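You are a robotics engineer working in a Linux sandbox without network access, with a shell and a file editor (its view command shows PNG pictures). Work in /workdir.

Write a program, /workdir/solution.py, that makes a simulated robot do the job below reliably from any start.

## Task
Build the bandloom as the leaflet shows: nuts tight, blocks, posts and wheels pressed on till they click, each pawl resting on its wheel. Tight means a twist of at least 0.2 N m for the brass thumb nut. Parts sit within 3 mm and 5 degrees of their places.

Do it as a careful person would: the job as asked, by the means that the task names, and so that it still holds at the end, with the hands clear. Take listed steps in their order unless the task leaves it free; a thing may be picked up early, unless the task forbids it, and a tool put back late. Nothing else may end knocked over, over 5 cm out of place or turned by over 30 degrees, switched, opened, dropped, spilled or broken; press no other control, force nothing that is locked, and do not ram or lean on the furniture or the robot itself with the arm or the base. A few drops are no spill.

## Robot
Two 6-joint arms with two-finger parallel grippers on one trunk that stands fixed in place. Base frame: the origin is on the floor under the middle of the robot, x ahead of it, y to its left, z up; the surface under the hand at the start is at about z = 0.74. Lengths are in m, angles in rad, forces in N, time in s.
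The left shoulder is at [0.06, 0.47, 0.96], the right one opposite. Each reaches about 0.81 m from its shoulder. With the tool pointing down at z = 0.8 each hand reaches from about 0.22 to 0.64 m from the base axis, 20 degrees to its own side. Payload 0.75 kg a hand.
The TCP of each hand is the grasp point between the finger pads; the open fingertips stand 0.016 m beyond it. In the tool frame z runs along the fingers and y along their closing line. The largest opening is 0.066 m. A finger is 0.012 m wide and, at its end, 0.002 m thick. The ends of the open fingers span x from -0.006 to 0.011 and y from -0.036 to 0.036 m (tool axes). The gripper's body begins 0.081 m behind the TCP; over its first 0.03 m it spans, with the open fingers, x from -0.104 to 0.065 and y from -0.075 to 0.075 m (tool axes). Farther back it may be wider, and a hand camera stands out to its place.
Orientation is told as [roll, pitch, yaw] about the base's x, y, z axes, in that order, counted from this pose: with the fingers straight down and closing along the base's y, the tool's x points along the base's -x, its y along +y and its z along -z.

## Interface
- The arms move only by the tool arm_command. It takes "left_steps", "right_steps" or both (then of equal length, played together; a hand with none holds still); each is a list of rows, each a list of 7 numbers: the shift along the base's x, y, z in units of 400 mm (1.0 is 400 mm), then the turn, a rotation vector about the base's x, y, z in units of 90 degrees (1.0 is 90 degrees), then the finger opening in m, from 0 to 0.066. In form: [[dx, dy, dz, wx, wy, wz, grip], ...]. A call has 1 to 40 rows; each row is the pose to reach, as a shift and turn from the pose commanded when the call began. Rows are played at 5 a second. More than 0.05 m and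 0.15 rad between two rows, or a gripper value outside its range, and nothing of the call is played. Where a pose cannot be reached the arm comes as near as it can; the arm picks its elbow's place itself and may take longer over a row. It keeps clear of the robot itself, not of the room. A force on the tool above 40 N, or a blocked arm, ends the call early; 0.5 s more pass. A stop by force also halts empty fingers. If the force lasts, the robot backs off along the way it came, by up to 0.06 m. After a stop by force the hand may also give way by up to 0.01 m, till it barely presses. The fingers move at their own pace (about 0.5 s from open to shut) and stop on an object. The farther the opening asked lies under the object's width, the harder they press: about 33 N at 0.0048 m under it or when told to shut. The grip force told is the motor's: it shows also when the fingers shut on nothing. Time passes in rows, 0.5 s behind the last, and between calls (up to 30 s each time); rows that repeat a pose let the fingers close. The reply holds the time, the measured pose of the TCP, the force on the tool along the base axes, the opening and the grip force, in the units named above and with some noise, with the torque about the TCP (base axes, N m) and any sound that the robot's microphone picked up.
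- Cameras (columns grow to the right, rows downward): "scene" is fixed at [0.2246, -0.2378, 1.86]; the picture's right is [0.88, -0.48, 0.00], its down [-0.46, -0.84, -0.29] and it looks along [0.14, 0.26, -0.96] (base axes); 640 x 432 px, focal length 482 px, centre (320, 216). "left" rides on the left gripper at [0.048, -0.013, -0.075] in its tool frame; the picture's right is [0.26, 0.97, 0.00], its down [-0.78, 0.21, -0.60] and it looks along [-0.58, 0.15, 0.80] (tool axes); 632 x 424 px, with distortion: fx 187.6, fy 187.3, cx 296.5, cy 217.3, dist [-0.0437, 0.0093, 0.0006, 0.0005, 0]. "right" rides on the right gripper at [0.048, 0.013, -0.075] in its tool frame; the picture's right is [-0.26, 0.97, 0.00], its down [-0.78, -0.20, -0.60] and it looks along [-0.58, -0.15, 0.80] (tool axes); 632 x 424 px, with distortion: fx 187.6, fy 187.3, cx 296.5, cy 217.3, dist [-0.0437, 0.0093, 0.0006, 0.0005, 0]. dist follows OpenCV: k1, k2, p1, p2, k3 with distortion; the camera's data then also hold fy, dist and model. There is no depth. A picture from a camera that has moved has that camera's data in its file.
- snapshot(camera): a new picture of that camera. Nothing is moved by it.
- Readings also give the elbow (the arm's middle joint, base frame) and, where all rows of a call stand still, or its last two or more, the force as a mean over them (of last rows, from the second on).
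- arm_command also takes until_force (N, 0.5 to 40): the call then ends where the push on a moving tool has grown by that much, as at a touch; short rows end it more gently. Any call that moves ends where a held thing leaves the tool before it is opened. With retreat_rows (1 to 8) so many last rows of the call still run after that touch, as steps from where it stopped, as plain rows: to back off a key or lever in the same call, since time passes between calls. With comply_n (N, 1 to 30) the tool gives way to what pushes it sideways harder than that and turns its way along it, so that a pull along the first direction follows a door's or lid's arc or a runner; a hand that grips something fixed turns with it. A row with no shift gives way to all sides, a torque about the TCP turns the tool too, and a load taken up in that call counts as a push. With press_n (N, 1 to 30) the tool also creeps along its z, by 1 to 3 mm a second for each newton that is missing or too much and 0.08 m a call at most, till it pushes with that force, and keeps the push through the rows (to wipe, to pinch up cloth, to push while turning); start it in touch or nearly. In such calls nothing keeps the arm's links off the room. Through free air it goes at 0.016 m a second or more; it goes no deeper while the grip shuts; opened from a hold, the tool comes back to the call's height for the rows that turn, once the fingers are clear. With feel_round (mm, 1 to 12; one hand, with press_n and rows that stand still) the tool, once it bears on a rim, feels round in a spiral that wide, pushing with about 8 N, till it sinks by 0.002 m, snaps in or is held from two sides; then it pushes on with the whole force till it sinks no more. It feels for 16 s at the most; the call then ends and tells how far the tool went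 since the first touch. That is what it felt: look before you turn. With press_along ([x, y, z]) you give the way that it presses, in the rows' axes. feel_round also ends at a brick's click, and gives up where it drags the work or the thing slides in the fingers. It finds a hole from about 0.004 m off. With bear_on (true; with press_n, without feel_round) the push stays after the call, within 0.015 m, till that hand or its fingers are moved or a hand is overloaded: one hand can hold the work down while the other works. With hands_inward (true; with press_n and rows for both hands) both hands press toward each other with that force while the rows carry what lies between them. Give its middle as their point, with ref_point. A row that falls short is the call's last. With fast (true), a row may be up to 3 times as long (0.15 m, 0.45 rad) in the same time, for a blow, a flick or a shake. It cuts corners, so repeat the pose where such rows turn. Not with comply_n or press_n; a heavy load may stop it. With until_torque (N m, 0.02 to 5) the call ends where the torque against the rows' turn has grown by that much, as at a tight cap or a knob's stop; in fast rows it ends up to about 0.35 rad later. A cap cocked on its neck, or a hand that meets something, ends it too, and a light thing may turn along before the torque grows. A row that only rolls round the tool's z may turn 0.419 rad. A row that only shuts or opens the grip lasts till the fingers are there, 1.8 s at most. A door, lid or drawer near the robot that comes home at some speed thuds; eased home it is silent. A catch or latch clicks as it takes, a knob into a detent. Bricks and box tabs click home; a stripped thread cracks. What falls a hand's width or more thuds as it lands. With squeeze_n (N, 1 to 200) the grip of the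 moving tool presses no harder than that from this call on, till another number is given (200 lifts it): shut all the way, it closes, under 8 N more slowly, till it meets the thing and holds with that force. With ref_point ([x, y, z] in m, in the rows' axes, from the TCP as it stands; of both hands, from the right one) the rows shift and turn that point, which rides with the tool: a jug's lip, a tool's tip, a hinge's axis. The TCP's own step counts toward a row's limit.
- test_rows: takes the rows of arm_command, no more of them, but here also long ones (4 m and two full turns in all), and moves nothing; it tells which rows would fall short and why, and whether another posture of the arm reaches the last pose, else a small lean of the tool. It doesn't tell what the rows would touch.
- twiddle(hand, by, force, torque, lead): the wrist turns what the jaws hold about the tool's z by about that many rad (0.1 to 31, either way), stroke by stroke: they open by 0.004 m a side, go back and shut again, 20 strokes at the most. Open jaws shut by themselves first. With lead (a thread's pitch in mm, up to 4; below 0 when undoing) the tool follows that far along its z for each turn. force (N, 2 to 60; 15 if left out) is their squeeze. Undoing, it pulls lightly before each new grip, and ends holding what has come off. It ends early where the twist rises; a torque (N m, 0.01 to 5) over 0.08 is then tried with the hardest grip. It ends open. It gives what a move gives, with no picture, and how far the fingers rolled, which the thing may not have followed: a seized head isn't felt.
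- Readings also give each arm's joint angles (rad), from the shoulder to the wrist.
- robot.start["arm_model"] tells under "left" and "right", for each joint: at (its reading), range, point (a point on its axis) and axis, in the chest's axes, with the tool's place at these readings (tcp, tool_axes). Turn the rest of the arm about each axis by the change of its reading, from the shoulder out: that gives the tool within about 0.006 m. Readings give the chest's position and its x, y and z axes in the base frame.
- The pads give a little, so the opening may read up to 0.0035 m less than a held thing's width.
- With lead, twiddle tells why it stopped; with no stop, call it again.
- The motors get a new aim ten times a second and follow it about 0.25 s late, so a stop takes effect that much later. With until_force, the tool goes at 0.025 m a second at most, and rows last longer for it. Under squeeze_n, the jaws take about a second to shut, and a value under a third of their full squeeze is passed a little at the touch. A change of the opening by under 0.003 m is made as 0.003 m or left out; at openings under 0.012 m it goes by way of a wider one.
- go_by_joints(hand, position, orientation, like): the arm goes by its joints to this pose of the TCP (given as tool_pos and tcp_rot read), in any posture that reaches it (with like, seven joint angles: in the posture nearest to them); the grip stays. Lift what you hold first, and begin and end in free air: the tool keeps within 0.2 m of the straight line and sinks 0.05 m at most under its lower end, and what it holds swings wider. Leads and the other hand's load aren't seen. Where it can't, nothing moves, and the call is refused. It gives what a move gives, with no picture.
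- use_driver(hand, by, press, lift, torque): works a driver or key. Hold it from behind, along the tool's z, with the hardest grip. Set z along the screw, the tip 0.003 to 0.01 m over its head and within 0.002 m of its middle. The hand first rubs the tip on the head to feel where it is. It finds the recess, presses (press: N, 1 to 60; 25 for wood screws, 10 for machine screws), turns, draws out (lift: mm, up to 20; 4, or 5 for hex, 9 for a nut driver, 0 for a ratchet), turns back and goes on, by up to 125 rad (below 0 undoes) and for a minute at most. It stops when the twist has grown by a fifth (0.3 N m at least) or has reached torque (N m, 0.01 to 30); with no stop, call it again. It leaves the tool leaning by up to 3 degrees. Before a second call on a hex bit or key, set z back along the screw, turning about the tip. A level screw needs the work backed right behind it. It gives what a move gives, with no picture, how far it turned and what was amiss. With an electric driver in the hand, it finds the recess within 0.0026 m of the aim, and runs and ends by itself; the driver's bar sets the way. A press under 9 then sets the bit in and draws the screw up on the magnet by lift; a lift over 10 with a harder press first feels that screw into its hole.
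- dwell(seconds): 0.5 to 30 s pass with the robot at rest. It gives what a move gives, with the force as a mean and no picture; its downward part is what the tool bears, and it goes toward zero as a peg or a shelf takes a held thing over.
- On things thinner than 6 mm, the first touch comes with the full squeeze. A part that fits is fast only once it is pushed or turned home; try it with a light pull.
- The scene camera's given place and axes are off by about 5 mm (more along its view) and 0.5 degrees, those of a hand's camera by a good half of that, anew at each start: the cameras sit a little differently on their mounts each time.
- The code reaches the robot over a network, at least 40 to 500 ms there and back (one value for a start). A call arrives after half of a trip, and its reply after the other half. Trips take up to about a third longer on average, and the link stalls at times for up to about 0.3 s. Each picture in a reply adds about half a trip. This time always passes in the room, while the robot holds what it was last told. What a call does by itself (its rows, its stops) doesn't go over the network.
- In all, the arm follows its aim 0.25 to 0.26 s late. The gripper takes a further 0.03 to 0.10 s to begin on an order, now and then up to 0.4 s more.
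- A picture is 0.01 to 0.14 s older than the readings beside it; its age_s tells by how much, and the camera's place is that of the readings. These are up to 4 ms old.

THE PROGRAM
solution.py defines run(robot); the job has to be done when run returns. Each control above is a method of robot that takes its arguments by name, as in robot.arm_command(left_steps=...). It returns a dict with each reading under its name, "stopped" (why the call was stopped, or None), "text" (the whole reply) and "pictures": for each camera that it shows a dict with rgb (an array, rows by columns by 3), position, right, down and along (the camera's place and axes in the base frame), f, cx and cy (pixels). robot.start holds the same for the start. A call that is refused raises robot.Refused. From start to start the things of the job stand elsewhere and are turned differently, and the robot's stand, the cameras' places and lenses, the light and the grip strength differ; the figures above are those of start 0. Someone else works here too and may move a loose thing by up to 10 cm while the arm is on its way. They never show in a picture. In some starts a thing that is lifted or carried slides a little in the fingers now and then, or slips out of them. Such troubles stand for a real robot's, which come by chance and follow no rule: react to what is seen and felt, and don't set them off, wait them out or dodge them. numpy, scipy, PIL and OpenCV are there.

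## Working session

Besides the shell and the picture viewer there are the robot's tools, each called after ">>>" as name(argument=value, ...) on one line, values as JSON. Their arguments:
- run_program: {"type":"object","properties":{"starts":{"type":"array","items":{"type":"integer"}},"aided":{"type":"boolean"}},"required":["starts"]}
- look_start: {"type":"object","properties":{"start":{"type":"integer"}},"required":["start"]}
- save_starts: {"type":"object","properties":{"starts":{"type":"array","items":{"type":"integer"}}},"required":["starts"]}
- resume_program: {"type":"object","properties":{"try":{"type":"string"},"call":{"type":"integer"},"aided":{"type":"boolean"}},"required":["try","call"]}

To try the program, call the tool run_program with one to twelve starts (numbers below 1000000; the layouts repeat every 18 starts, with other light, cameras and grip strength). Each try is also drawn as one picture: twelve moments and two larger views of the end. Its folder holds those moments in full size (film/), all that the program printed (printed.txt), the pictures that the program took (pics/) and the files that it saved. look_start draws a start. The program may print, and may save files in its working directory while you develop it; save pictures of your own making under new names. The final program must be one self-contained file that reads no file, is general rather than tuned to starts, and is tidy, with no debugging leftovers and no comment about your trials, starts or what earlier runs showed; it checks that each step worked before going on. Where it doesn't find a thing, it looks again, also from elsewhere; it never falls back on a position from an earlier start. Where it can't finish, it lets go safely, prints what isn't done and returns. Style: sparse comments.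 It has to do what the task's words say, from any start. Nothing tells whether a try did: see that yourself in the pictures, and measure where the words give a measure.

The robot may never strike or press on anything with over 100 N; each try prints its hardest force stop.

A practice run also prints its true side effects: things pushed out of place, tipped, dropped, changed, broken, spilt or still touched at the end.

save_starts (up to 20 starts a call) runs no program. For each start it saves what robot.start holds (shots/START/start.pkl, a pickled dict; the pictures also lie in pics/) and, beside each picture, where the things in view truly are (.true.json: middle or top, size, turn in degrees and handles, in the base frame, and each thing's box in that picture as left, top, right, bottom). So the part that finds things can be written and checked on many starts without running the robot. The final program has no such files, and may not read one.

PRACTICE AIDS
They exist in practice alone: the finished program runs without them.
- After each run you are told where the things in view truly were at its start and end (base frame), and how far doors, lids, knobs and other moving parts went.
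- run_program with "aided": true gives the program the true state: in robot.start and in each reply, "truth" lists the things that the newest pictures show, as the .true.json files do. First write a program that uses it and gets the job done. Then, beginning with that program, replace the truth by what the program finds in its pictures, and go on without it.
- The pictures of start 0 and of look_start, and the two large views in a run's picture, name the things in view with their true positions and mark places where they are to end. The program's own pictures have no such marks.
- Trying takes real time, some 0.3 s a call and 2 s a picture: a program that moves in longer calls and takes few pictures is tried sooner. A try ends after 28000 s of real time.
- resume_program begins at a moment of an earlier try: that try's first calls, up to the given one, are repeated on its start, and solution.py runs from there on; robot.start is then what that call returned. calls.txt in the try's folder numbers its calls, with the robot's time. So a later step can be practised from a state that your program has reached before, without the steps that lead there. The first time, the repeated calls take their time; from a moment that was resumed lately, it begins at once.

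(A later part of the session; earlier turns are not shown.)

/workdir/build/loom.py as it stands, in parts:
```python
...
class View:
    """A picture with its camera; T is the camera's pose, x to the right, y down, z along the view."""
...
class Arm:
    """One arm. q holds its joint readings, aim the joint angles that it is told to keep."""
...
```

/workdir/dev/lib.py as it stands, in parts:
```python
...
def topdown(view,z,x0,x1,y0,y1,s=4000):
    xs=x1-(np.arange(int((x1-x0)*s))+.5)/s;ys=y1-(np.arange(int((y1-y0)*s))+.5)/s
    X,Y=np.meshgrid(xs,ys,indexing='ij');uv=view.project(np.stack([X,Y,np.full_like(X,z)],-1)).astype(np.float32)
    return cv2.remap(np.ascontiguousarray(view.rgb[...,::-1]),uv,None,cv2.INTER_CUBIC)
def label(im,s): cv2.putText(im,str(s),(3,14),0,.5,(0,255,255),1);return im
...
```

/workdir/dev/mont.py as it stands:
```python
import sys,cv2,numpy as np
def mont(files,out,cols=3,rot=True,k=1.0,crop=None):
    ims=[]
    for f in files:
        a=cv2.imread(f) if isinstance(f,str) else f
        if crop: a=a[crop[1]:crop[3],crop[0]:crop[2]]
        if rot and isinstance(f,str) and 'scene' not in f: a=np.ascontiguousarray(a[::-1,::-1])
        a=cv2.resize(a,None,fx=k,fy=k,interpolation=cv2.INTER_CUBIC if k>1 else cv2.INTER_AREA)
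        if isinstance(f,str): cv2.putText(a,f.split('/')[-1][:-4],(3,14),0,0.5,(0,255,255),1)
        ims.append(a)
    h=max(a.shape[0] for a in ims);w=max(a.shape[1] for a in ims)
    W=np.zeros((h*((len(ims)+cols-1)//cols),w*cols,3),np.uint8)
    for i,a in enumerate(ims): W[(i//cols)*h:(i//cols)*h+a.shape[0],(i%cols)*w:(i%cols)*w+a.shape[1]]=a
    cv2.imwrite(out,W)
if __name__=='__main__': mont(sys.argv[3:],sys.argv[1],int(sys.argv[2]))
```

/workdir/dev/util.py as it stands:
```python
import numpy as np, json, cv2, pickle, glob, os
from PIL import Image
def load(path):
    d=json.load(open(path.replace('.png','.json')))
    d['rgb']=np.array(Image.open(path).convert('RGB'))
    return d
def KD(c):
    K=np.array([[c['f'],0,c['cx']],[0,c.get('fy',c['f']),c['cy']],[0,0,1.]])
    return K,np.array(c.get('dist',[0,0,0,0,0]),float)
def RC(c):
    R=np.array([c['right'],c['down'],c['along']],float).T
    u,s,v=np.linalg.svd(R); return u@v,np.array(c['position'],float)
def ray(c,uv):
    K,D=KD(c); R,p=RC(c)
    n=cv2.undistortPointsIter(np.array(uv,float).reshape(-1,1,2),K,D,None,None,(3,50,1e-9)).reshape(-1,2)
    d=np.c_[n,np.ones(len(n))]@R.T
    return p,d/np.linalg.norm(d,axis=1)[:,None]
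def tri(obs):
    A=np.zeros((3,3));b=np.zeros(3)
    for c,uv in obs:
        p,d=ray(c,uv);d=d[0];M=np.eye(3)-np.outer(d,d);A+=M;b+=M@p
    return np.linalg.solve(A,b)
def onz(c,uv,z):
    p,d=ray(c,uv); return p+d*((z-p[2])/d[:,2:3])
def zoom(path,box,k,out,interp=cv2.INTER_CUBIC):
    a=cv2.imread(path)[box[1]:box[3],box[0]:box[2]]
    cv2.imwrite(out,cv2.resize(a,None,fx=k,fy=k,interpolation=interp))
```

```bash
cd /workdir && cat src/c_see.py src/d_arm.py
```

```text
# ---------------------------------------------------------------- pictures and edge fitting

def sample(image, uv):
    uv = np.asarray(uv, np.float32)
    flat = uv.reshape(-1, 2)
    flat = np.concatenate([flat, np.zeros((-len(flat) % 256 + 256, 2), np.float32)]).reshape(-1, 256, 2)
    out = cv2.remap(image, flat, None, cv2.INTER_LINEAR, borderMode=cv2.BORDER_REPLICATE)
    return out.reshape((-1,) + image.shape[2:])[:uv.size // 2].reshape(uv.shape[:-1] + image.shape[2:]).astype(np.float32)


def strength(g):
    g = np.maximum(g - 0.8, 0)
    return g / (g + 3.0)


class View:
    """A picture with its camera; T is the camera's pose, x to the right, y down, z along the view."""

    def __init__(self, picture):
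        self.rgb = np.asarray(picture['rgb'], np.uint8)
        u, _, v = np.linalg.svd(np.array([picture['right'], picture['down'], picture['along']]).T)
        self.T = pose(u @ v, picture['position'])
        self.f = np.array([picture['f'], picture.get('fy', picture['f'])])
        self.c = np.array([picture['cx'], picture['cy']]) - 0.5
        self.dist = np.array(picture.get('dist', np.zeros(5)), float)
        self.size = np.array(self.rgb.shape[1::-1])
        self.covered = np.zeros(self.size[::-1] // 2, bool)
        self.maps = {}

    def lens(self, X):
        """Pixels of points in the camera's frame."""
        k1, k2, p1, p2 = self.dist[:4].tolist()
        z = np.maximum(X[..., 2], 1e-3)
        x, y = X[..., 0] / z, X[..., 1] / z
        r2 = np.minimum(x * x + y * y, 6)
        k = 1 + r2 * (k1 + k2 * r2)
        return np.stack([x * k + 2 * p1 * x * y + p2 * (r2 + 2 * x * x),
                         y * k + p1 * (r2 + 2 * y * y) + 2 * p2 * x * y], -1) * self.f + self.c

    def project(self, P):
        return self.lens((np.asarray(P) - self.T[:3, 3]) @ self.T[:3, :3])

    def flow(self, P):
        """Pixels of the points, and how they move for a metre along each world axis."""
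        uv = self.project(P[..., None, :] + np.eye(4, 3, -1) * 1e-5)
        return uv[..., 0, :], (uv[..., 1:, :] - uv[..., :1, :]) * 1e5

    def cells(self, uv):
        """Flat indices into the half-size maps; whatever is out of the picture falls on their rim."""
        w, h = self.size // 2
        return np.clip(uv[..., 1] * 0.5 + 0.25, 0, h - 1).astype(np.int32) * w + np.clip(uv[..., 0] * 0.5 + 0.25, 0, w - 1).astype(np.int32)

    def cover(self, solids, grow=2):
        """Marks the (shape, pose) pairs as hiding what is behind them."""
        mask = self.covered.astype(np.uint8)
        for shape, T in solids:
            for hull in shape.hulls:
                P = apply(T, hull)
                P = ((P[:, None] + np.linspace(0, 1, 5)[:, None, None, None] * (P - P[:, None])).reshape(-1, 3) - self.T[:3, 3]) @ self.T[:3, :3]
                P = P[P[:, 2] > 0.3 * np.hypot(P[:, 0], P[:, 1])]
                if len(P) > 2:
                    outline = cv2.convexHull((self.lens(P) / 2).astype(np.int32))
                    cv2.fillConvexPoly(mask, outline, 1)
                    cv2.polylines(mask, [outline], True, 1, 2 * grow)
        self.covered, self.maps = mask > 0, {}

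    def open_to(self, P, others=(), covers=True):
        """Which points are in the picture and not behind the hand or the given (shape, pose) pairs."""
        uv = self.project(P)
        ok = ((uv > 3) & (uv < self.size - 4)).all(-1) & ~(self.covered.ravel()[self.cells(uv)] & covers)
        for shape, T in others:
            back, i = inv(T), np.flatnonzero(ok)
            if len(i):
                ok[i] = ~shape.hides(apply(back, P[i]), apply(back, self.T[:3, 3]))
        return ok

    def edge_map(self, reach):
        """Half-size maps of edge strength within reach, above that of the neighbourhood, for twelve directions."""
        if reach not in self.maps:
            tone = cv2.GaussianBlur(np.sqrt(self.rgb.astype(np.float32) + 12) * 16, (0, 0), 0.7)
            gx, gy = cv2.Sobel(tone, -1, 1, 0, scale=1 / 8), cv2.Sobel(tone, -1, 0, 1, scale=1 / 8)
            a, b, c = (cv2.transform(x, np.full((1, 3), 1 / 3)) for x in (gx * gx, gy * gy, gx * gy))
            level, way = strength(0.6 * np.sqrt(a + b)), (cv2.phase(a - b, 2 * c) * (127.9 / PI)).astype(np.uint8)
            disc = cv2.getStructuringElement(cv2.MORPH_ELLIPSE, (2 * reach + 1,) * 2)
            maps = []
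            for i in range(12):
                x = level * cv2.LUT(way, np.exp(5 * np.cos(np.arange(256) * PI / 128 - i * PI / 6) - 5).astype(np.float32))
                x = cv2.GaussianBlur(cv2.resize(cv2.dilate(x, disc), self.size // 2, interpolation=cv2.INTER_AREA), (0, 0), 0.3 * reach + 0.1)
                x = (x - 0.7 * cv2.blur(x, (4 * reach + 7,) * 2)) * ~self.covered
                x[[0, -1]], x[:, [0, -1]] = 0, 0
                maps.append((127 * x).astype(np.int8).ravel())
            self.maps[reach] = np.array(maps)
        return self.maps[reach]


def facing(shape, eye):
    """Which edge samples are outlines or creases seen from the eyes, given in the shape's frame."""
    a, b = (eye.astype(np.float32) @ N.T.astype(np.float32) - (shape.P * N).sum(1).astype(np.float32) for N in (shape.N1, shape.N2))
    return a * b < 0, (np.minimum(a, b) > 0.002) & ~shape.smooth, a > b


def edge_scores(view, shape, poses, shifts, reach, count=60):
    """For each pose and each shift of it: the mean edge strength along the shape's edges, and their length."""
    outline, crease, _ = facing(shape, apply(inv(poses), view.T[:3, 3]))
    total = np.cumsum((outline + np.float32(0.5) * crease) * (shape.length * shape.exposed).astype(np.float32), axis=1)
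    i = np.array([np.searchsorted(t, (np.arange(count) + 0.5) / count * t[-1]) for t in total])
    R = np.swapaxes(poses[:, :3, :3], 1, 2)
    uv, flow = view.flow(shape.P[i] @ R + poses[:, None, :3, 3])
    t = ((shape.T[i] @ R)[..., None, :] @ flow)[..., 0, :]
    bins = np.round(np.arctan2(t[..., 0], -t[..., 1]) * 12 / PI).astype(np.int32) % 12
    maps = view.edge_map(reach)
    cells = view.cells(uv[..., None, :].astype(np.float32) + shifts.astype(np.float32) @ flow.astype(np.float32))
    return maps.ravel()[cells + (bins * maps.shape[1])[..., None]].mean(1, dtype=np.float32) / 127, total[:, -1:]


class Edges:
    """The edge samples of one shape that one view can show."""

    def __init__(self, view, shape, T, others=(), covers=True, spacing=2.5):
        self.view = view
        eye = apply(inv(T), view.T[:3, 3])
        outline, crease, first = facing(shape, eye)
        i = np.flatnonzero((outline | crease) & shape.exposed)
        P = apply(T, shape.P[i])
        span = np.linalg.norm(view.project(P + shape.T[i] @ T[:3, :3].T * shape.length[i, None]) - view.project(P), axis=1)
        keep = np.diff(np.floor(np.r_[0, np.cumsum(np.minimum(span, spacing))] / spacing)) > 0
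        i, P = i[keep], P[keep]
        ok = view.open_to(P, others, covers)
        ok[ok] = ~shape.hides(shape.P[i[ok]], eye)
        i = i[ok]
        self.outline, self.line, self.P, self.T = outline[i], shape.line[i], shape.P[i], shape.T[i]

    def __len__(self):
        return len(self.P)

    def place(self, T):
        """World points, their pixels, the edge normals there, and the motion along them for a metre along each world axis."""
        P = apply(T, self.P)
        uv, flow = self.view.flow(P)
        t = unit(((self.T @ T[:3, :3].T)[:, None] @ flow)[:, 0])
        n = np.stack([-t[:, 1], t[:, 0]], 1)
        return P, uv, n, (flow @ n[..., None])[..., 0]

    def contrast(self, uv, n, offsets):
        """Steepness of the picture across each sample at evenly spaced offsets, and its brightness there."""
        step = offsets[1] - offsets[0]
        k = max(1, int(round(0.75 / step)))
        grid = uv[:, None] + n[:, None] * (offsets[0] + step * np.arange(-k, len(offsets) + k))[:, None]
        along = np.stack([n[:, 1], -n[:, 0]], 1)[:, None] * 0.8
        tone = (sample(self.view.rgb, grid + along) + sample(self.view.rgb, grid - along)) / 2
        joined = ((self.line[1:] == self.line[:-1]) & (abs(np.diff(uv, axis=0)).max(1) < 14))[:, None, None].astype(np.float32)
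        total, count = tone.copy(), np.ones((len(tone), 1, 1), np.float32)
        total[1:] += tone[:-1] * joined
        total[:-1] += tone[1:] * joined
        count[1:] += joined
        count[:-1] += joined
        total /= count
        g = (total[:, 2 * k:] - total[:, :-2 * k]) / (2 * k * step)
        return np.sqrt((g * g).mean(2)), total[:, k:-k].mean(2)

    def match(self, uv, n, sigma):
        """For each sample: the offset of the picture's edge along the normal, the trust in it, and how well it fits."""
        step = 0.5 if sigma < 2.1 else 1.0 if sigma < 5 else 2.0
        k = int(np.ceil((2.2 * sigma + 1) / step))
        s = np.arange(-k, k + 1) * step
        g, tone = self.contrast(uv, n, s)
        a, b, c = g[:, :-2], g[:, 1:-1], g[:, 2:]
        at = s[1:-1] + step * np.clip(0.5 * (c - a) / np.maximum(2 * b - a - c, 1e-6), -0.5, 0.5)
        w = (b >= a) * (b > c) * strength(8 * b / np.sqrt(tone[:, 1:-1] + 12)) * np.exp(-0.5 * (at / sigma) ** 2)
        total = w.sum(1)
        return (w * at).sum(1) / (total + 1e-9), total / (total + 0.25), w.max(1)


class Thing:
    def __init__(self, kind, T, fixed=False):
        self.kind, self.shape, self.T, self.fixed = kind, kind.shape, T, fixed

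    @property
    def centre(self):
        return apply(self.T, self.kind.centre)

    @property
    def solid(self):
        return self.shape, self.T


def in_front(view, thing, things):
    """The solids that may hide a part of the thing."""
    others = [t for t in things if t is not thing and t.kind is not SHEET]
    rays = np.array([apply(t.T, t.shape.middle) for t in [thing] + others]) - view.T[:3, 3]
    far, radii = np.linalg.norm(rays, axis=1), np.array([t.shape.radius for t in [thing] + others])
    cone = np.arcsin(np.minimum(radii / far, 1)) + PI * (radii > far)
    near = (angle(rays, rays[0]) < cone + cone[0]) & (far - radii < far[0] + radii[0])
    return [t.solid for t, close in zip(others, near[1:]) if close]


def spread(*sizes):
    """The covariance of independent motions, each given as (shift, turn) or as six numbers."""
    return np.diag(np.concatenate([np.repeat(s, 6 // len(s)) for s in sizes]) ** 2 + 1e-14)


def adjust(pairs, groups, prior, sigmas, scenery=(), offset=0.0):
    """Moves each group of views and things as one body until the edges of the (view, thing) pairs fit.

    prior is the covariance of the groups' motions, offset how far they have moved already.
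    Returns that motion, its covariance, and each pair's count of samples and mean fit.
    """
    trust, x = np.linalg.inv(prior), np.zeros(6 * len(groups)) + offset
    for k, sigma in enumerate(sigmas):
        if k % 3 == 0:
            edges = [Edges(v, t.shape, t.T, in_front(v, t, scenery), not getattr(t, 'in_hand', False)) for v, t in pairs]
        origins = [getattr(g[0], 'centre', g[0].T[:3, 3]) for g in groups]
        H, b, fits = trust.copy(), -trust @ x, np.zeros((len(pairs), 2))
        for (view, thing), e, fit in zip(pairs, edges, fits):
            if len(e) < 3:
                continue
            P, uv, n, G = e.place(thing.T)
            r, w, good = e.match(uv, n, sigma)
            fit[:] = len(e), np.average(good, weights=1 + e.outline)
            signs = [(i, (thing in g) - (view in g)) for i, g in enumerate(groups) if (thing in g) != (view in g)]
            if signs:
                J = np.concatenate([s * np.c_[G, np.cross(P - origins[i], G)] for i, s in signs], 1)
                cols = np.concatenate([6 * i + np.arange(6) for i, _ in signs])
                shared = np.bincount(e.line, w)[e.line] * (0.02 + (G * G).sum(1) * 0.00012 ** 2)
                w = w * (0.6 + 0.4 * e.outline) / (0.25 * sigma ** 2 + shared)
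                H[np.ix_(cols, cols)] += (J.T * w) @ J
                b[cols] += J.T @ (w * r)
        step = np.linalg.solve(H, b) * (1.25 if k < len(sigmas) - 1 else 1)
        x += step
        for g, origin, s in zip(groups, origins, step.reshape(-1, 6)):
            motion = nudged(pose(p=origin), s) @ pose(p=-origin)
            for member in g:
                member.T = motion @ member.T
    return x, np.linalg.inv(H), fits


# ---------------------------------------------------------------- arms

LOW = np.array([-2.2, -1.7, 0.55, -2.3, 0.25, -3.0])
HIGH = np.array([2.2, 1.15, 2.8, 2.3, 2.1, 3.0])
SOFTNESS = np.array([2.7, 2.65, 2.75, 7.0, 7.5, 20.0]) * 1e-3
DOWN = np.diag([-1.0, 1.0, -1.0])
ELBOW, FORE, HAND = np.array([0.06, 0, 0.3]), 0.3, 0.2

# What is calibrated: joint offsets, the arm's foot, the camera's mount, and flex under weight.
SPREAD = np.r_[[0.035] * 6, [0.003] * 3, [0.006] * 3, [0.003] * 3, [0.007] * 3, 0, 0.001, 0.001, 0.003, 0.003, 0] + 1e-7


def links(q):
    """Poses of the upper arm, the forearm, the wrist and the tool, seen from the shoulder."""
    upper = turn(EZ, q[..., 0]) @ turn(EY, q[..., 1])
    fore = upper @ pose(p=ELBOW) @ turn(EY, q[..., 2])
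    wrist = fore @ shift(z=FORE) @ turn(EZ, q[..., 3])
    return upper, fore, wrist, wrist @ turn(EY, q[..., 4]) @ turn(EZ, q[..., 5]) @ shift(z=HAND)


def jacobian(q):
    upper, fore, wrist, tool = (T[..., :3, :] for T in links(q))
    axes = np.stack([upper[..., 1] * 0 + EZ, upper[..., 1], fore[..., 1], fore[..., 2], wrist[..., 1], tool[..., 2]], -2)
    points = np.stack([T[..., 3] for T in (upper, upper, fore, wrist, wrist, wrist)], -2)
    return np.swapaxes(np.concatenate([np.cross(axes, tool[..., None, :, 3] - points), axes], -1), -1, -2)


def weight_torques(q, load=0.0):
    a, b = q[..., 1], q[..., 1] + q[..., 2]
    c4, s4, c5, s5 = np.cos(q[..., 3]), np.sin(q[..., 3]), np.cos(q[..., 4]), np.sin(q[..., 4])
    hand = 0.7 + 2 * load
    elbow = (3.7 + 3 * load) * np.sin(b) + hand * (np.sin(b) * c5 + np.cos(b) * s5 * c4)
    shoulder = elbow + (21.2 + 10 * load) * (0.06 * np.cos(a) + 0.3 * np.sin(a))
    return np.stack([0 * a, shoulder, elbow, -hand * np.sin(b) * s5 * s4, hand * (np.sin(b) * c5 * c4 + np.cos(b) * s5), 0 * a], -1)


def joints_for(T):
    """The joint angles for tool poses seen from the shoulder; out of reach, the elbow is straight."""
    w = T[..., :3, 3] - HAND * T[..., :3, 2]
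    upper, lean = norm(ELBOW), np.arctan2(ELBOW[0], ELBOW[2])
    bend = np.arccos(np.clip(((w * w).sum(-1) - upper ** 2 - FORE ** 2) / (2 * upper * FORE), -1, 1))
    q1 = np.arctan2(w[..., 1], w[..., 0])
    q2 = np.arctan2(np.hypot(w[..., 0], w[..., 1]), w[..., 2]) - np.arctan2(FORE * np.sin(bend), upper + FORE * np.cos(bend)) - lean
    c1, s1, c, s = (f(a)[..., None] for a in (q1, q2 + bend + lean) for f in (np.cos, np.sin))
    out = c1 * T[..., 0, :3] + s1 * T[..., 1, :3]
    x, y, z = c * out - s * T[..., 2, :3], c1 * T[..., 1, :3] - s1 * T[..., 0, :3], s * out + c * T[..., 2, :3]
    return np.stack([q1, q2, bend + lean, np.arctan2(y[..., 2], x[..., 2]), np.arccos(np.clip(z[..., 2], -1, 1)),
                     np.arctan2(z[..., 1], -z[..., 0])], -1)


def slack(q):
    """How far the joints are from their nearest limit."""
    return np.minimum(q - LOW, HIGH - q).min(-1)


class Arm:
    """One arm. q holds its joint readings, aim the joint angles that it is told to keep."""

    def __init__(self, robot, side):
        self.robot, self.side, self.sign = robot, side, 1 if side == 'left' else -1
        self.senses = np.array([-self.sign, 1, 1, -self.sign, 1, -self.sign])
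        model = robot.start['arm_model'][side]
        self.shoulder = np.array(robot.start['chest position']) + model['point'][1]
        self.errors = np.zeros(len(SPREAD))
        self.load, self.grip, self.held, self.sounds = 0.0, WIDEST, None, ''
        self.edges = np.zeros((2, 6))
        self.read(robot.start)
        self.mount = inv(links(self.q)[3]) @ moved(View(robot.start['pictures'][side]).T, -self.shoulder)
        self.aim = self.q + self.lead(self.q, 0)

    def read(self, reply):
        key = self.side + '_'
        q = np.delete(reply[key + 'joint angles'], 2) * self.senses
        told = pose(Rotation.from_euler('xyz', reply[key + 'tcp_rot']).as_matrix() @ DOWN, reply[key + 'tool_pos'] - self.shoulder)
        weights = np.r_[[8.0] * 3, [1.0] * 3]
        A, b = np.r_[jacobian(q) * weights[:, None], np.eye(6)], np.r_[diff(told, links(q)[3]) * weights, np.zeros(6)]
        self.q = q + np.linalg.lstsq(A, b, rcond=None)[0]
        self.gap, self.squeeze = reply[key + 'finger_gap'], reply[key + 'grasp_force']
        self.force = np.array(reply[key + 'contact_force'])
        self.stopped, self.text = reply['stopped'], reply['text']

    def foot(self, errors):
        return pose(expm(errors[9:12]), self.shoulder + errors[6:9])

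    def frames(self, q, errors=None):
        e = self.errors if errors is None else errors
        return [self.foot(e) @ T for T in links(q + e[:6] + e[18:] * weight_torques(q, self.load))]

    def tool(self, q=None):
        return self.frames(self.q if q is None else q)[3]

    def eye(self, errors=None):
        """The camera's pose in the tool's frame."""
        return nudged(self.mount, (self.errors if errors is None else errors)[12:18])

    def camera(self, q, errors=None):
        return self.frames(q, errors)[3] @ self.eye(errors)

    def joints(self, T):
        q = joints_for(inv(self.foot(self.errors)) @ T) - self.errors[:6]
        return q - self.errors[18:] * weight_torques(q, self.load)

    def lead(self, q, way):
        """How far the aim has to lie from q against weight, and against friction when the joints move that way."""
        torque = weight_torques(q, self.load)
        friction = (np.array([5.2, 2.0, 7.3, 2.6, 1.4, 3.8]) + np.array([0, 1.35, 0, 0, 0, 0]) * abs(torque)) * 1e-3
        return -SOFTNESS * torque + way * friction + (self.edges[0] * (1 - way) + self.edges[1] * (1 + way)) / 2

    def play(self, aims, grip=None, **how):
        """Sends the arm along the aims, one row each."""
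        self.grip = self.grip if grip is None else float(np.clip(grip, 0, WIDEST))
        for i in range(0, len(aims), 40):
            part = np.array(aims[i:i + 40])
            rows = diff(links(part)[3], links(self.aim)[3]) / np.r_[[0.4] * 3, [PI / 2] * 3]
            reply = self.robot.arm_command(**{self.side + '_steps': np.c_[rows, np.full(len(rows), self.grip)].tolist()}, **how)
            self.read(reply)
            self.aim = part[-1]
            log('play', self.side, self.aim, self.q, reply)  #dbg
            if self.stopped:
                self.aim = self.q + self.lead(self.q, 0)
                return False
        return True

    def go_by_joints(self, q):
        """Also makes the aim known again after the robot has changed it by itself."""
        aim = q + self.lead(q, 0)
        T = links(aim)[3]
        try:
            self.read(self.robot.go_by_joints(
                hand=self.side, position=(T[:3, 3] + self.shoulder).tolist(), like=np.insert(aim * self.senses, 2, 0).tolist(),
                orientation=Rotation.from_matrix(T[:3, :3] @ DOWN).as_euler('xyz').tolist()))
        except self.robot.Refused:
            return self.glide([q])
        self.aim = aim
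        return True

    def glide(self, path, speed=0.04, rest=True, push=np.zeros(3), **how):
        """Follows joint waypoints, at most `speed` a row, and stops with friction made good; push is a force to end with."""
        q, aims, way = self.q, [], np.zeros(6)
        for goal in path:
            probe = links(q + np.linspace(0, 1, 9)[:, None] * (goal - q))[3]
            step = diff(probe[1:], probe[:-1]) * 8
            n = max(np.linalg.norm(step[:, :3], axis=1).max() / speed, np.linalg.norm(step[:, 3:], axis=1).max() / min(0.12, 8 * speed))
            way = np.clip((goal - q) / 0.0006, -1, 1)
            qs = q + np.linspace(0, 1, int(n) + 2)[1:, None] * (goal - q)
            aims += list(qs + self.lead(qs, way))
            q = goal
        torque = jacobian(q)[:3].T @ push
        if push.any():
            way = np.clip(torque * SOFTNESS / 0.003, -1, 1)
            firm = q + self.lead(q, way) + SOFTNESS * torque
            aims += list(np.linspace(aims[-1], firm, int(norm(push) / 4) + 2)[1:])
        aims += [aims[-1]] * 2
        if rest:
            aims += list(np.linspace(aims[-1], q + self.lead(q, 0), int(norm(push) / 15) + 2)[1:])
        self.way = way
        log('glide', self.side, self.q, q, way, aims[-1], push, self.load)  #dbg
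        return self.play(aims, **how)

    def settle(self, goal, tolerance=0.0004, tries=5):
        """Creeps to joint angles in free air, learning the joints' friction on the way."""
        for _ in range(tries):
            miss = diff(links(goal)[3], links(self.q)[3])
            if norm(miss[:3]) < tolerance and norm(miss[3:]) < 12 * tolerance:
                return True
            self.glide([goal], 0.004)
            self.learn(goal)
        return False

    def learn(self, goal):
        short = np.clip(goal - self.q, -0.01, 0.01)
        self.edges += 0.4 * short * np.clip([0.2 - self.way, 0.2 + self.way], 0.2, 1) * abs(self.way)

    def set_grip(self, gap, **how):
        return self.play([self.aim] * 3, gap, **how)

    def snapshot(self):
        view = View(self.robot.snapshot(camera=self.side)['pictures'][self.side])
        view.arm, view.gap = self, self.gap
        view.q = self.q = joints_for(moved(view.T, -self.shoulder) @ inv(self.mount))
        view.T = self.camera(view.q)
        view.cover(hand_solids(self.tool(), self.gap)[1:])
        return view
```

View /workdir/pics/leaflet.png

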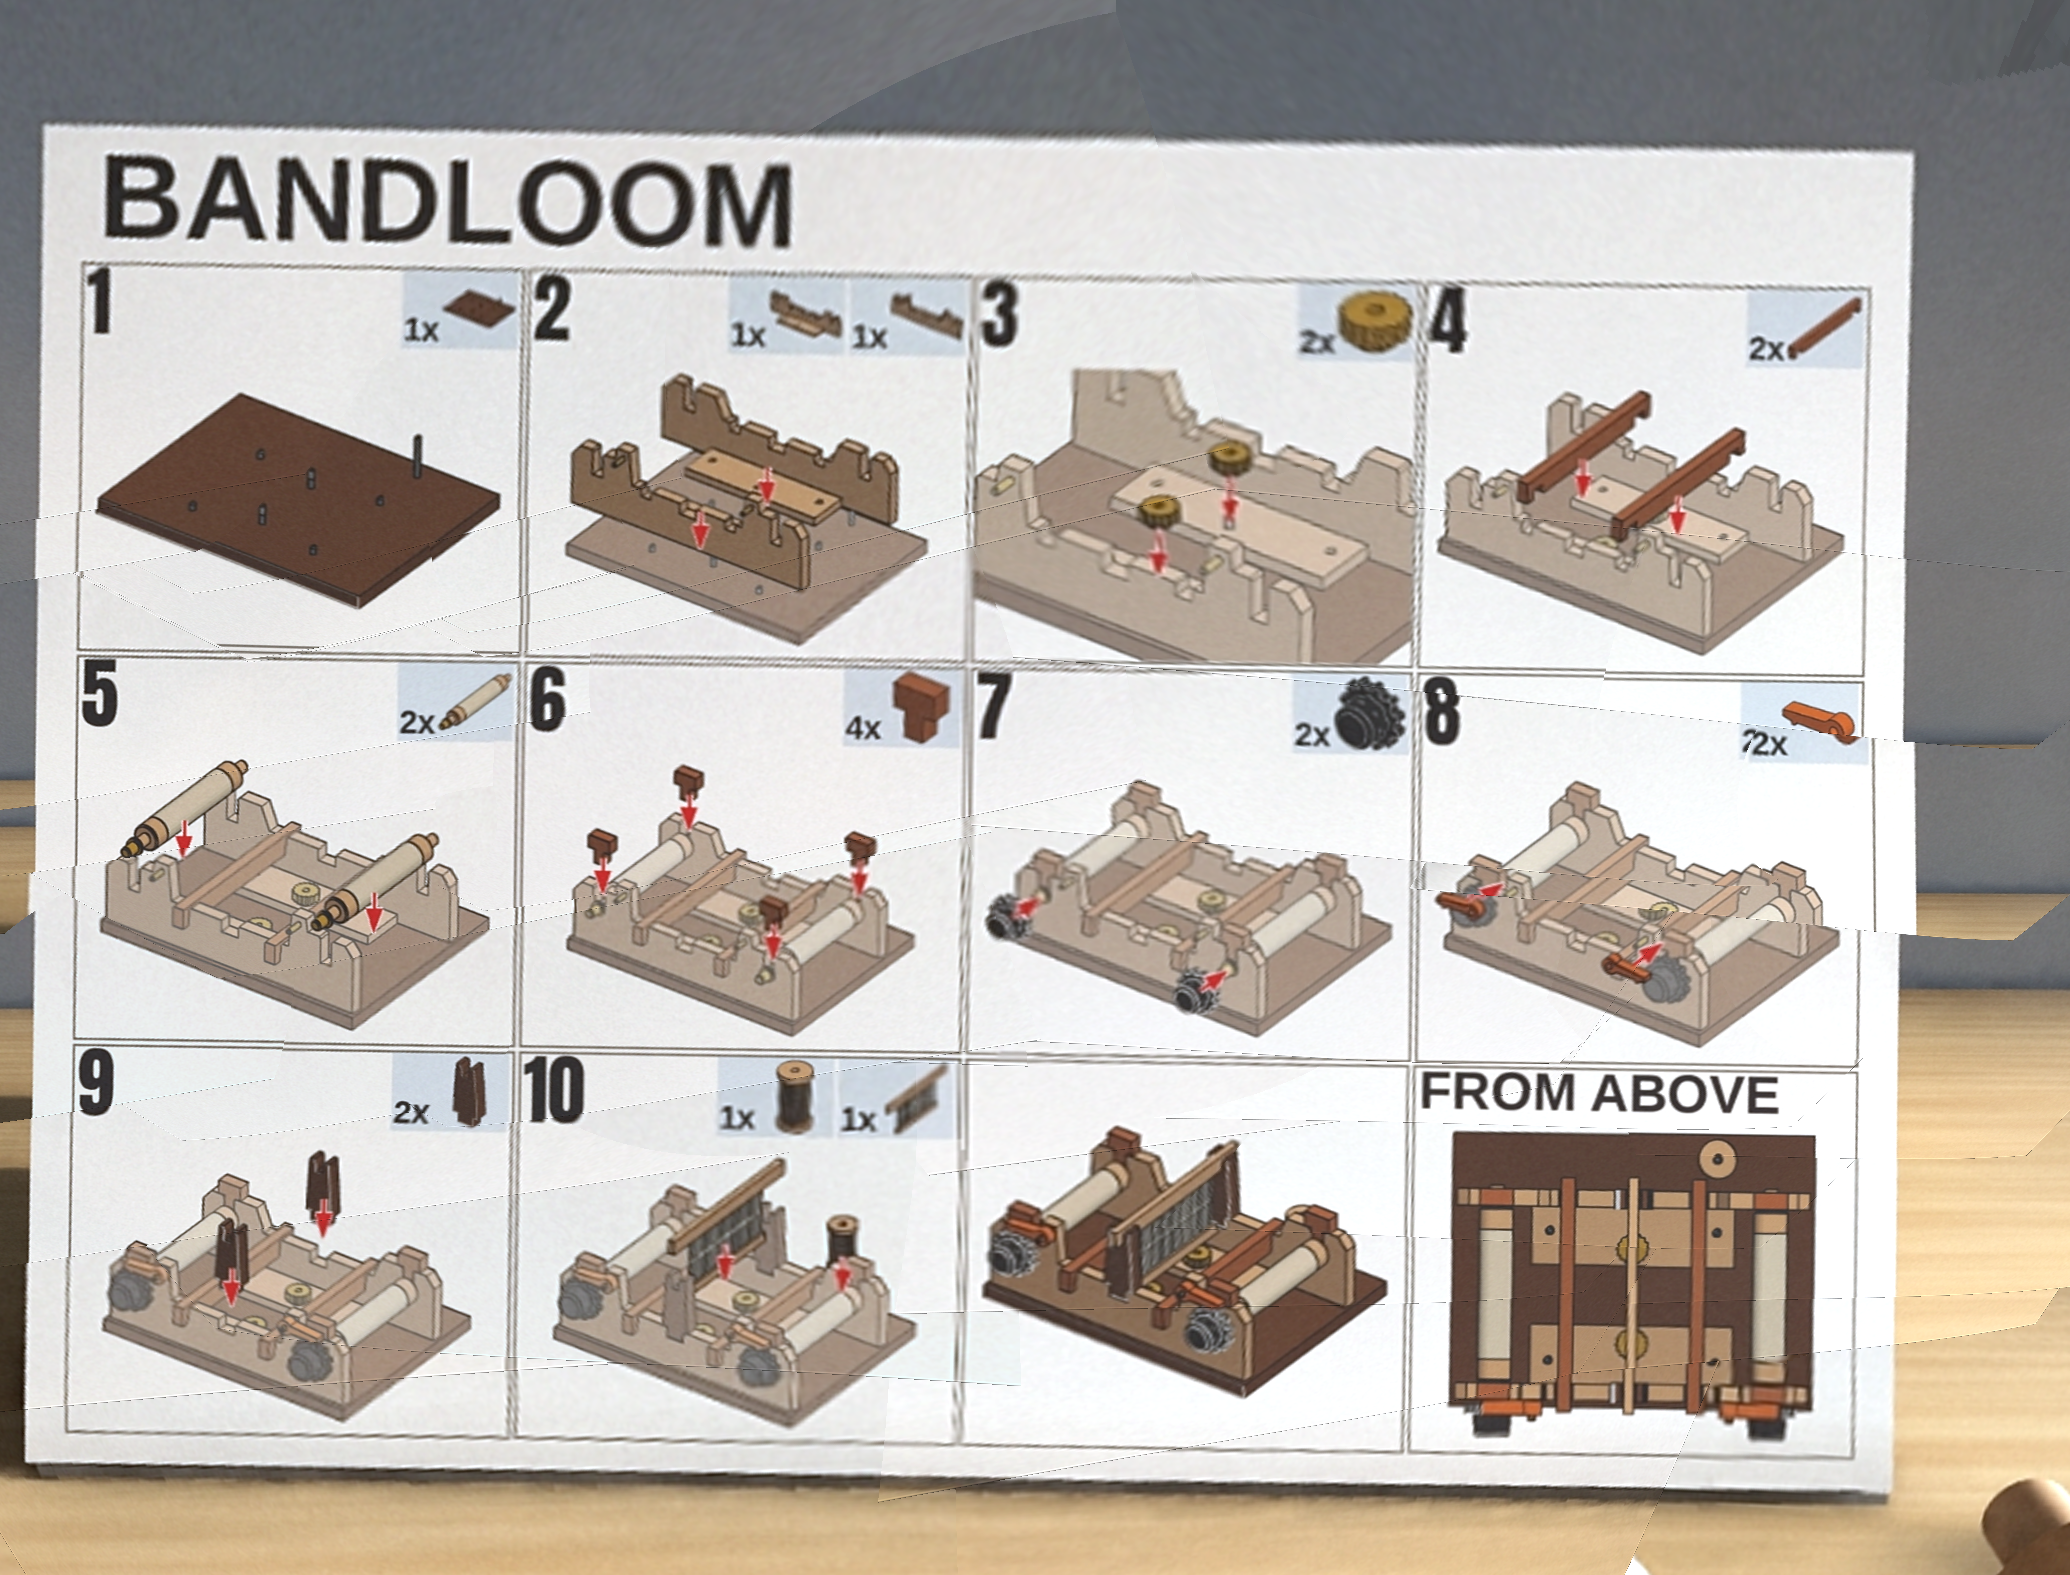

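```bash
cd /workdir && cat dev/lib.py dev/debug.py dev/x_survey.py dev/plot.py; ls runs; ls runs/016_start0; cat shots/0/*scene*.true.json | head -c 2500; ls shots/0 shots/0/pics
```

```text
import sys,glob,json
sys.path.insert(0,'/workdir/build')
from loom import *
from util import load
from mont import mont
def overlay(view,things,k=2,crop=None,flip=True,scenery=None,gamma=1.0):
    im=view.rgb[...,::-1]
    if gamma!=1: im=(255*(im/255.)**gamma).astype(np.uint8)
    im=cv2.resize(np.ascontiguousarray(im),None,fx=k,fy=k,interpolation=cv2.INTER_CUBIC)
    for t in things:
        e=Edges(view,t.shape,t.T,in_front(view,t,things if scenery is None else scenery),not getattr(t,'in_hand',False))
        if not len(e): continue
        P,uv,n,G=e.place(t.T)
        for (u,v),o in zip((uv+.5)*k-.5,e.outline): cv2.circle(im,(int(u*16),int(v*16)),10,(0,255,0) if o else (255,200,0),-1,cv2.LINE_AA,4)
    if crop is not None:
        x0,y0,x1,y1=[int(c*k) for c in crop];m=max(0,-x0,-y0,x1-im.shape[1],y1-im.shape[0])
        im=cv2.copyMakeBorder(im,m,m,m,m,0)[y0+m:y1+m,x0+m:x1+m]
    return np.ascontiguousarray(im[::-1,::-1]) if flip else np.ascontiguousarray(im)
def topdown(view,z,x0,x1,y0,y1,s=4000):
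    xs=x1-(np.arange(int((x1-x0)*s))+.5)/s;ys=y1-(np.arange(int((y1-y0)*s))+.5)/s
    X,Y=np.meshgrid(xs,ys,indexing='ij');uv=view.project(np.stack([X,Y,np.full_like(X,z)],-1)).astype(np.float32)
    return cv2.remap(np.ascontiguousarray(view.rgb[...,::-1]),uv,None,cv2.INTER_CUBIC)
def label(im,s): cv2.putText(im,str(s),(3,14),0,.5,(0,255,255),1);return im
def truth(n): return json.load(open('/workdir/shots/%d/pics/000_scene.true.json'%(n%18)))['things']


import pickle, time, os, sys
np.set_printoptions(precision=4, suppress=True, linewidth=200)
LOG = []
def log(tag, *a):
    LOG.append((tag,) + tuple({k: v for k, v in x.items() if k != 'pictures'} if isinstance(x, dict) else x.copy() if isinstance(x, np.ndarray) else x for x in a))
def savelog():
    pickle.dump(LOG, open('log.pkl', 'wb'))

LEANS = np.array([(0, 0)] + [(t * np.cos(a), t * np.sin(a)) for t in (0.3, 0.6, 0.85) for a in np.arange(8) * PI / 4])
ATT = (expm(np.c_[LEANS, np.zeros(len(LEANS))])[:, None] @ ROUND[::2, :3, :3] @ DOWN).reshape(-1, 3, 3)
def run(robot):
    arms = [Arm(robot, s) for s in ('left', 'right')]
    park = {a.side: a.joints(pose(DOWN, (0.25, 0.5 * a.sign, 1.1))) for a in arms}
    for a in sorted(arms, key=lambda a: -abs(a.tool()[1, 3])): a.go_by_joints(park[a.side])
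    v = scene = View(robot.snapshot(camera='scene')['pictures']['scene'])
    G=grid(np.arange(.38,.63,.06),np.arange(-.14,.3,.06),np.arange(-.3,.31,.02))
    P=SHEET.resting(EZ,G[:,2],G[:,:2],TABLE);S=grid(np.arange(-.03,.031,.006),np.arange(-.03,.031,.006),[0])
    s,l=edge_scores(v,SHEET.shape,P,S,2,100);i,j=np.unravel_index(s.argmax(),s.shape);mat=Thing(SHEET,moved(P[i],S[j]))
    adjust([(v,mat)],[[mat]],spread((.02,.02,1e-4,1e-4,1e-4,.05)),(3,2,1.5,1));v.maps={}
    pts = np.concatenate([apply(T, s.corners) for s, T in hand_solids(np.eye(4), WIDEST)])
    views = []
    rng = np.random.default_rng(0)
    G = grid(np.arange(-.21, .24, .04), np.arange(-.53, .58, .04), [0.005]); spots = apply(mat.T, G).astype(np.float32)
    got = np.zeros(len(G))
    for phase, n in ((0, 6), (1, 5)):
      for a in arms:
        eye = View(robot.start['pictures'][a.side]); eye.T = a.eye(); eye.cover(hand_solids(np.eye(4), WIDEST)[1:])
        R = ATT[rng.integers(len(ATT), size=5000)]
        xy = rng.uniform((.26, -.03), (.66, .68), (len(R), 2)) if a.sign > 0 else rng.uniform((.26, -.48), (.66, .08), (len(R), 2))
        low = np.where((phase == 1) & (xy[:, 1] < mat.T[1, 3] + .05), .845, .875)
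        T = pose(R, np.c_[xy, low - (pts @ np.swapaxes(R, 1, 2))[..., 2].min(1)])
        q = a.joints(T); ok = (slack(q) > .08) & (apply(T, pts)[..., 0].max(1) < .69) & (apply(T, pts)[..., 0].min(1) > .2)
        q, T, low = q[ok][:1200], T[ok][:1200] @ a.eye(), low[ok][:1200]
        X = apply(inv(T).astype(np.float32), spots); uv = eye.lens(X); d = np.linalg.norm(X, axis=2)
        seen = ((uv > 12) & (uv < eye.size - 12)).all(-1) & ~eye.covered.ravel()[eye.cells(uv)] & (X[..., 2] > .4 * d)
        quality = seen * (T[:, 2:3, 3] - MAT) / d * (0.2 / d) ** 2
        need = np.ones(len(G)) if phase == 0 else np.where((G[:, 1] < -.12) | (G[:, 0] < -.07), 1, .3)
        if phase == 0: got = np.zeros(len(G)); need = (abs(G[:, 0]) < .18) * np.where(abs(G[:, 1]) < .43, 1, .3)
        done, picks = [], []
        for k in range(n + (2 * a.sign * -1 if phase else 0)):
            gain = (need * (np.exp(-got) - np.exp(-got - quality))).sum(1)
            novel = np.min([np.linalg.norm((q - s) * (1, 1, 1, 1, 1.3, .5), axis=1) for s in done], 0) if done else 1
            i = np.argmax(gain * np.minimum(novel, 1.5) ** (1 if phase == 0 else .3)); got += quality[i]; done.append(q[i]); picks.append(i)
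        if phase == 0: total = got.copy() if a is arms[0] else total + got; got = total
        k = 0
        while picks:
            i = min(picks, key=lambda i: abs(q[i] - a.q).max()); picks.remove(i)
            qs = a.q + np.linspace(0, 1, 21)[:, None] * (q[i] - a.q)
            H = apply(a.tool(qs), pts)
            dip = .875 - H[3:-3, :, 2].min()
            path = [q[i]]
            if dip > 0: path = [a.joints(moved(a.tool(qs[j]), (-max(0, H[..., 0].max() - .68), 0, dip + .01))) for j in (4, 10, 16)] + path
            a.glide(path, grip=(0.066 if phase or k not in (1, 4) else 0.02)); k += 1
            v = a.snapshot(); v.arm = a.side; v.phase = phase; views.append(v)
        a.glide([a.joints(moved(a.tool(), (-.02, 0, .06))), park[a.side]])
    pickle.dump(dict(start={k: x for k, x in robot.start.items()}, scene=scene.__dict__, mat=mat.T, views=[v.__dict__ for v in views]), open('data.pkl', 'wb'))
    savelog()
import numpy as np,cv2
COL=[(0,0,255),(0,160,0),(255,0,0),(0,150,200),(200,0,200),(150,150,0),(0,0,0)]
def plot(series,w=620,h=260,title='',dots=True,lines=True):
    im=np.full((h,w,3),255,np.uint8)
    S=[(np.arange(len(s)),np.array(s)) if not isinstance(s,tuple) else (np.array(s[0]),np.array(s[1])) for s in series]
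    x0,x1=min(s[0].min() for s in S),max(s[0].max() for s in S);y0,y1=min(s[1].min() for s in S),max(s[1].max() for s in S)
    f=lambda x,y:(int(45+(x-x0)/(x1-x0+1e-12)*(w-55)),int(h-20-(y-y0)/(y1-y0+1e-12)*(h-35)))
    for y in np.linspace(y0,y1,5): cv2.line(im,f(x0,y),f(x1,y),(225,)*3);cv2.putText(im,'%.3g'%y,(0,f(x0,y)[1]+4),0,.38,(0,0,0))
    for x in np.linspace(x0,x1,5): cv2.putText(im,'%.3g'%x,(f(x,y0)[0]-15,h-4),0,.38,(0,0,0))
    for k,(X,Y) in enumerate(S):
        P=[f(x,y) for x,y in zip(X,Y)]
        if lines: cv2.polylines(im,[np.array(P)],False,COL[k%7],1,cv2.LINE_AA)
        if dots:
            for p in P: cv2.circle(im,p,1,COL[k%7],-1)
    cv2.putText(im,title,(50,12),0,.45,(0,0,0));return im
002_start1
003_start0
004_start0
005_start0
006_start0
007_start0
007_start1
007_start2
007_start3
007_start4
007_start5
008_start0
009_start0
010_start0
011_start0
012_start0
013_start0
014_start0
015_start1
016_start0
016_start2
016_start3
016_start4
016_start5
016_start6
016_start7
016_start8
016_start9
017_start10
017_start11
017_start12
017_start13
017_start14
017_start15
017_start16
017_start17
calls.txt
data.pkl
film
film.png
log.pkl
pics
printed.txt
solution.py
shots/0:
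pics
start.pkl

shots/0/pics:
000_left.json
000_left.png
000_left.true.json
000_right.json
000_right.png
000_right.true.json
000_scene.json
000_scene.png
000_scene.true.jsoncat: 'shots/0/*scene*.true.json': No such file or directory
```

View /workdir/start0/pics/000_scene.png

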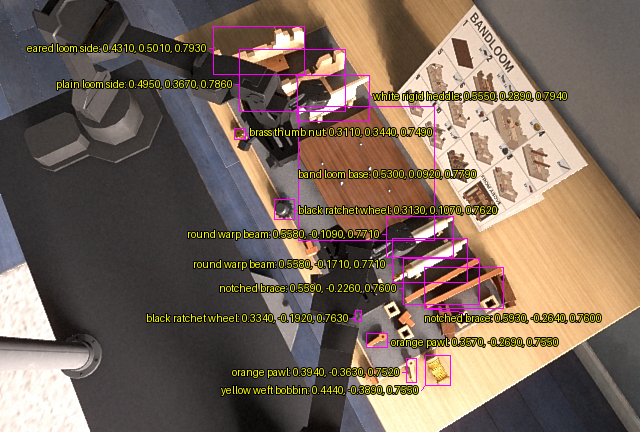

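```bash
cd /workdir/dev && cat util.py mont.py && cat > ds.py <<'EOF'
from lib import *
def folder(n): return '/workdir/runs/%s_start%d'%('015' if n==1 else '016' if n<10 else '017',n)
class FakeRobot:
    class Refused(Exception): pass
    def __init__(s,start): s.start=start
def asview(d):
    v=View.__new__(View);v.__dict__.update(d);v.maps={};return v
def dataset(n):
    d=pickle.load(open(folder(n)+'/data.pkl','rb'));robot=FakeRobot(d['start'])
    arms={s:Arm(robot,s) for s in ('left','right')}
    views=[asview(v) for v in d['views']]
    for v in views: v.arm=arms[v.arm]
    return robot,arms,asview(d['scene']),d['mat'],views
EOF
python - <<'EOF'
from ds import *
ims=[]
for n in range(0,18):
    r,arms,scene,mat,views=dataset(n)
    ims.append(label(topdown(scene,.755,.24,.74,-.5,.72,520),n))
mont(ims,'/tmp/a.png',3)
EOF
```

```text
import numpy as np, json, cv2, pickle, glob, os
from PIL import Image
def load(path):
    d=json.load(open(path.replace('.png','.json')))
    d['rgb']=np.array(Image.open(path).convert('RGB'))
    return d
def KD(c):
    K=np.array([[c['f'],0,c['cx']],[0,c.get('fy',c['f']),c['cy']],[0,0,1.]])
    return K,np.array(c.get('dist',[0,0,0,0,0]),float)
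def RC(c):
    R=np.array([c['right'],c['down'],c['along']],float).T
    u,s,v=np.linalg.svd(R); return u@v,np.array(c['position'],float)
def ray(c,uv):
    K,D=KD(c); R,p=RC(c)
    n=cv2.undistortPointsIter(np.array(uv,float).reshape(-1,1,2),K,D,None,None,(3,50,1e-9)).reshape(-1,2)
    d=np.c_[n,np.ones(len(n))]@R.T
    return p,d/np.linalg.norm(d,axis=1)[:,None]
def tri(obs):
    A=np.zeros((3,3));b=np.zeros(3)
    for c,uv in obs:
        p,d=ray(c,uv);d=d[0];M=np.eye(3)-np.outer(d,d);A+=M;b+=M@p
    return np.linalg.solve(A,b)
def onz(c,uv,z):
    p,d=ray(c,uv); return p+d*((z-p[2])/d[:,2:3])
def zoom(path,box,k,out,interp=cv2.INTER_CUBIC):
    a=cv2.imread(path)[box[1]:box[3],box[0]:box[2]]
    cv2.imwrite(out,cv2.resize(a,None,fx=k,fy=k,interpolation=interp))
import sys,cv2,numpy as np
def mont(files,out,cols=3,rot=True,k=1.0,crop=None):
    ims=[]
    for f in files:
        a=cv2.imread(f) if isinstance(f,str) else f
        if crop: a=a[crop[1]:crop[3],crop[0]:crop[2]]
        if rot and isinstance(f,str) and 'scene' not in f: a=np.ascontiguousarray(a[::-1,::-1])
        a=cv2.resize(a,None,fx=k,fy=k,interpolation=cv2.INTER_CUBIC if k>1 else cv2.INTER_AREA)
        if isinstance(f,str): cv2.putText(a,f.split('/')[-1][:-4],(3,14),0,0.5,(0,255,255),1)
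        ims.append(a)
    h=max(a.shape[0] for a in ims);w=max(a.shape[1] for a in ims)
    W=np.zeros((h*((len(ims)+cols-1)//cols),w*cols,3),np.uint8)
    for i,a in enumerate(ims): W[(i//cols)*h:(i//cols)*h+a.shape[0],(i%cols)*w:(i%cols)*w+a.shape[1]]=a
    cv2.imwrite(out,W)
if __name__=='__main__': mont(sys.argv[3:],sys.argv[1],int(sys.argv[2]))
```

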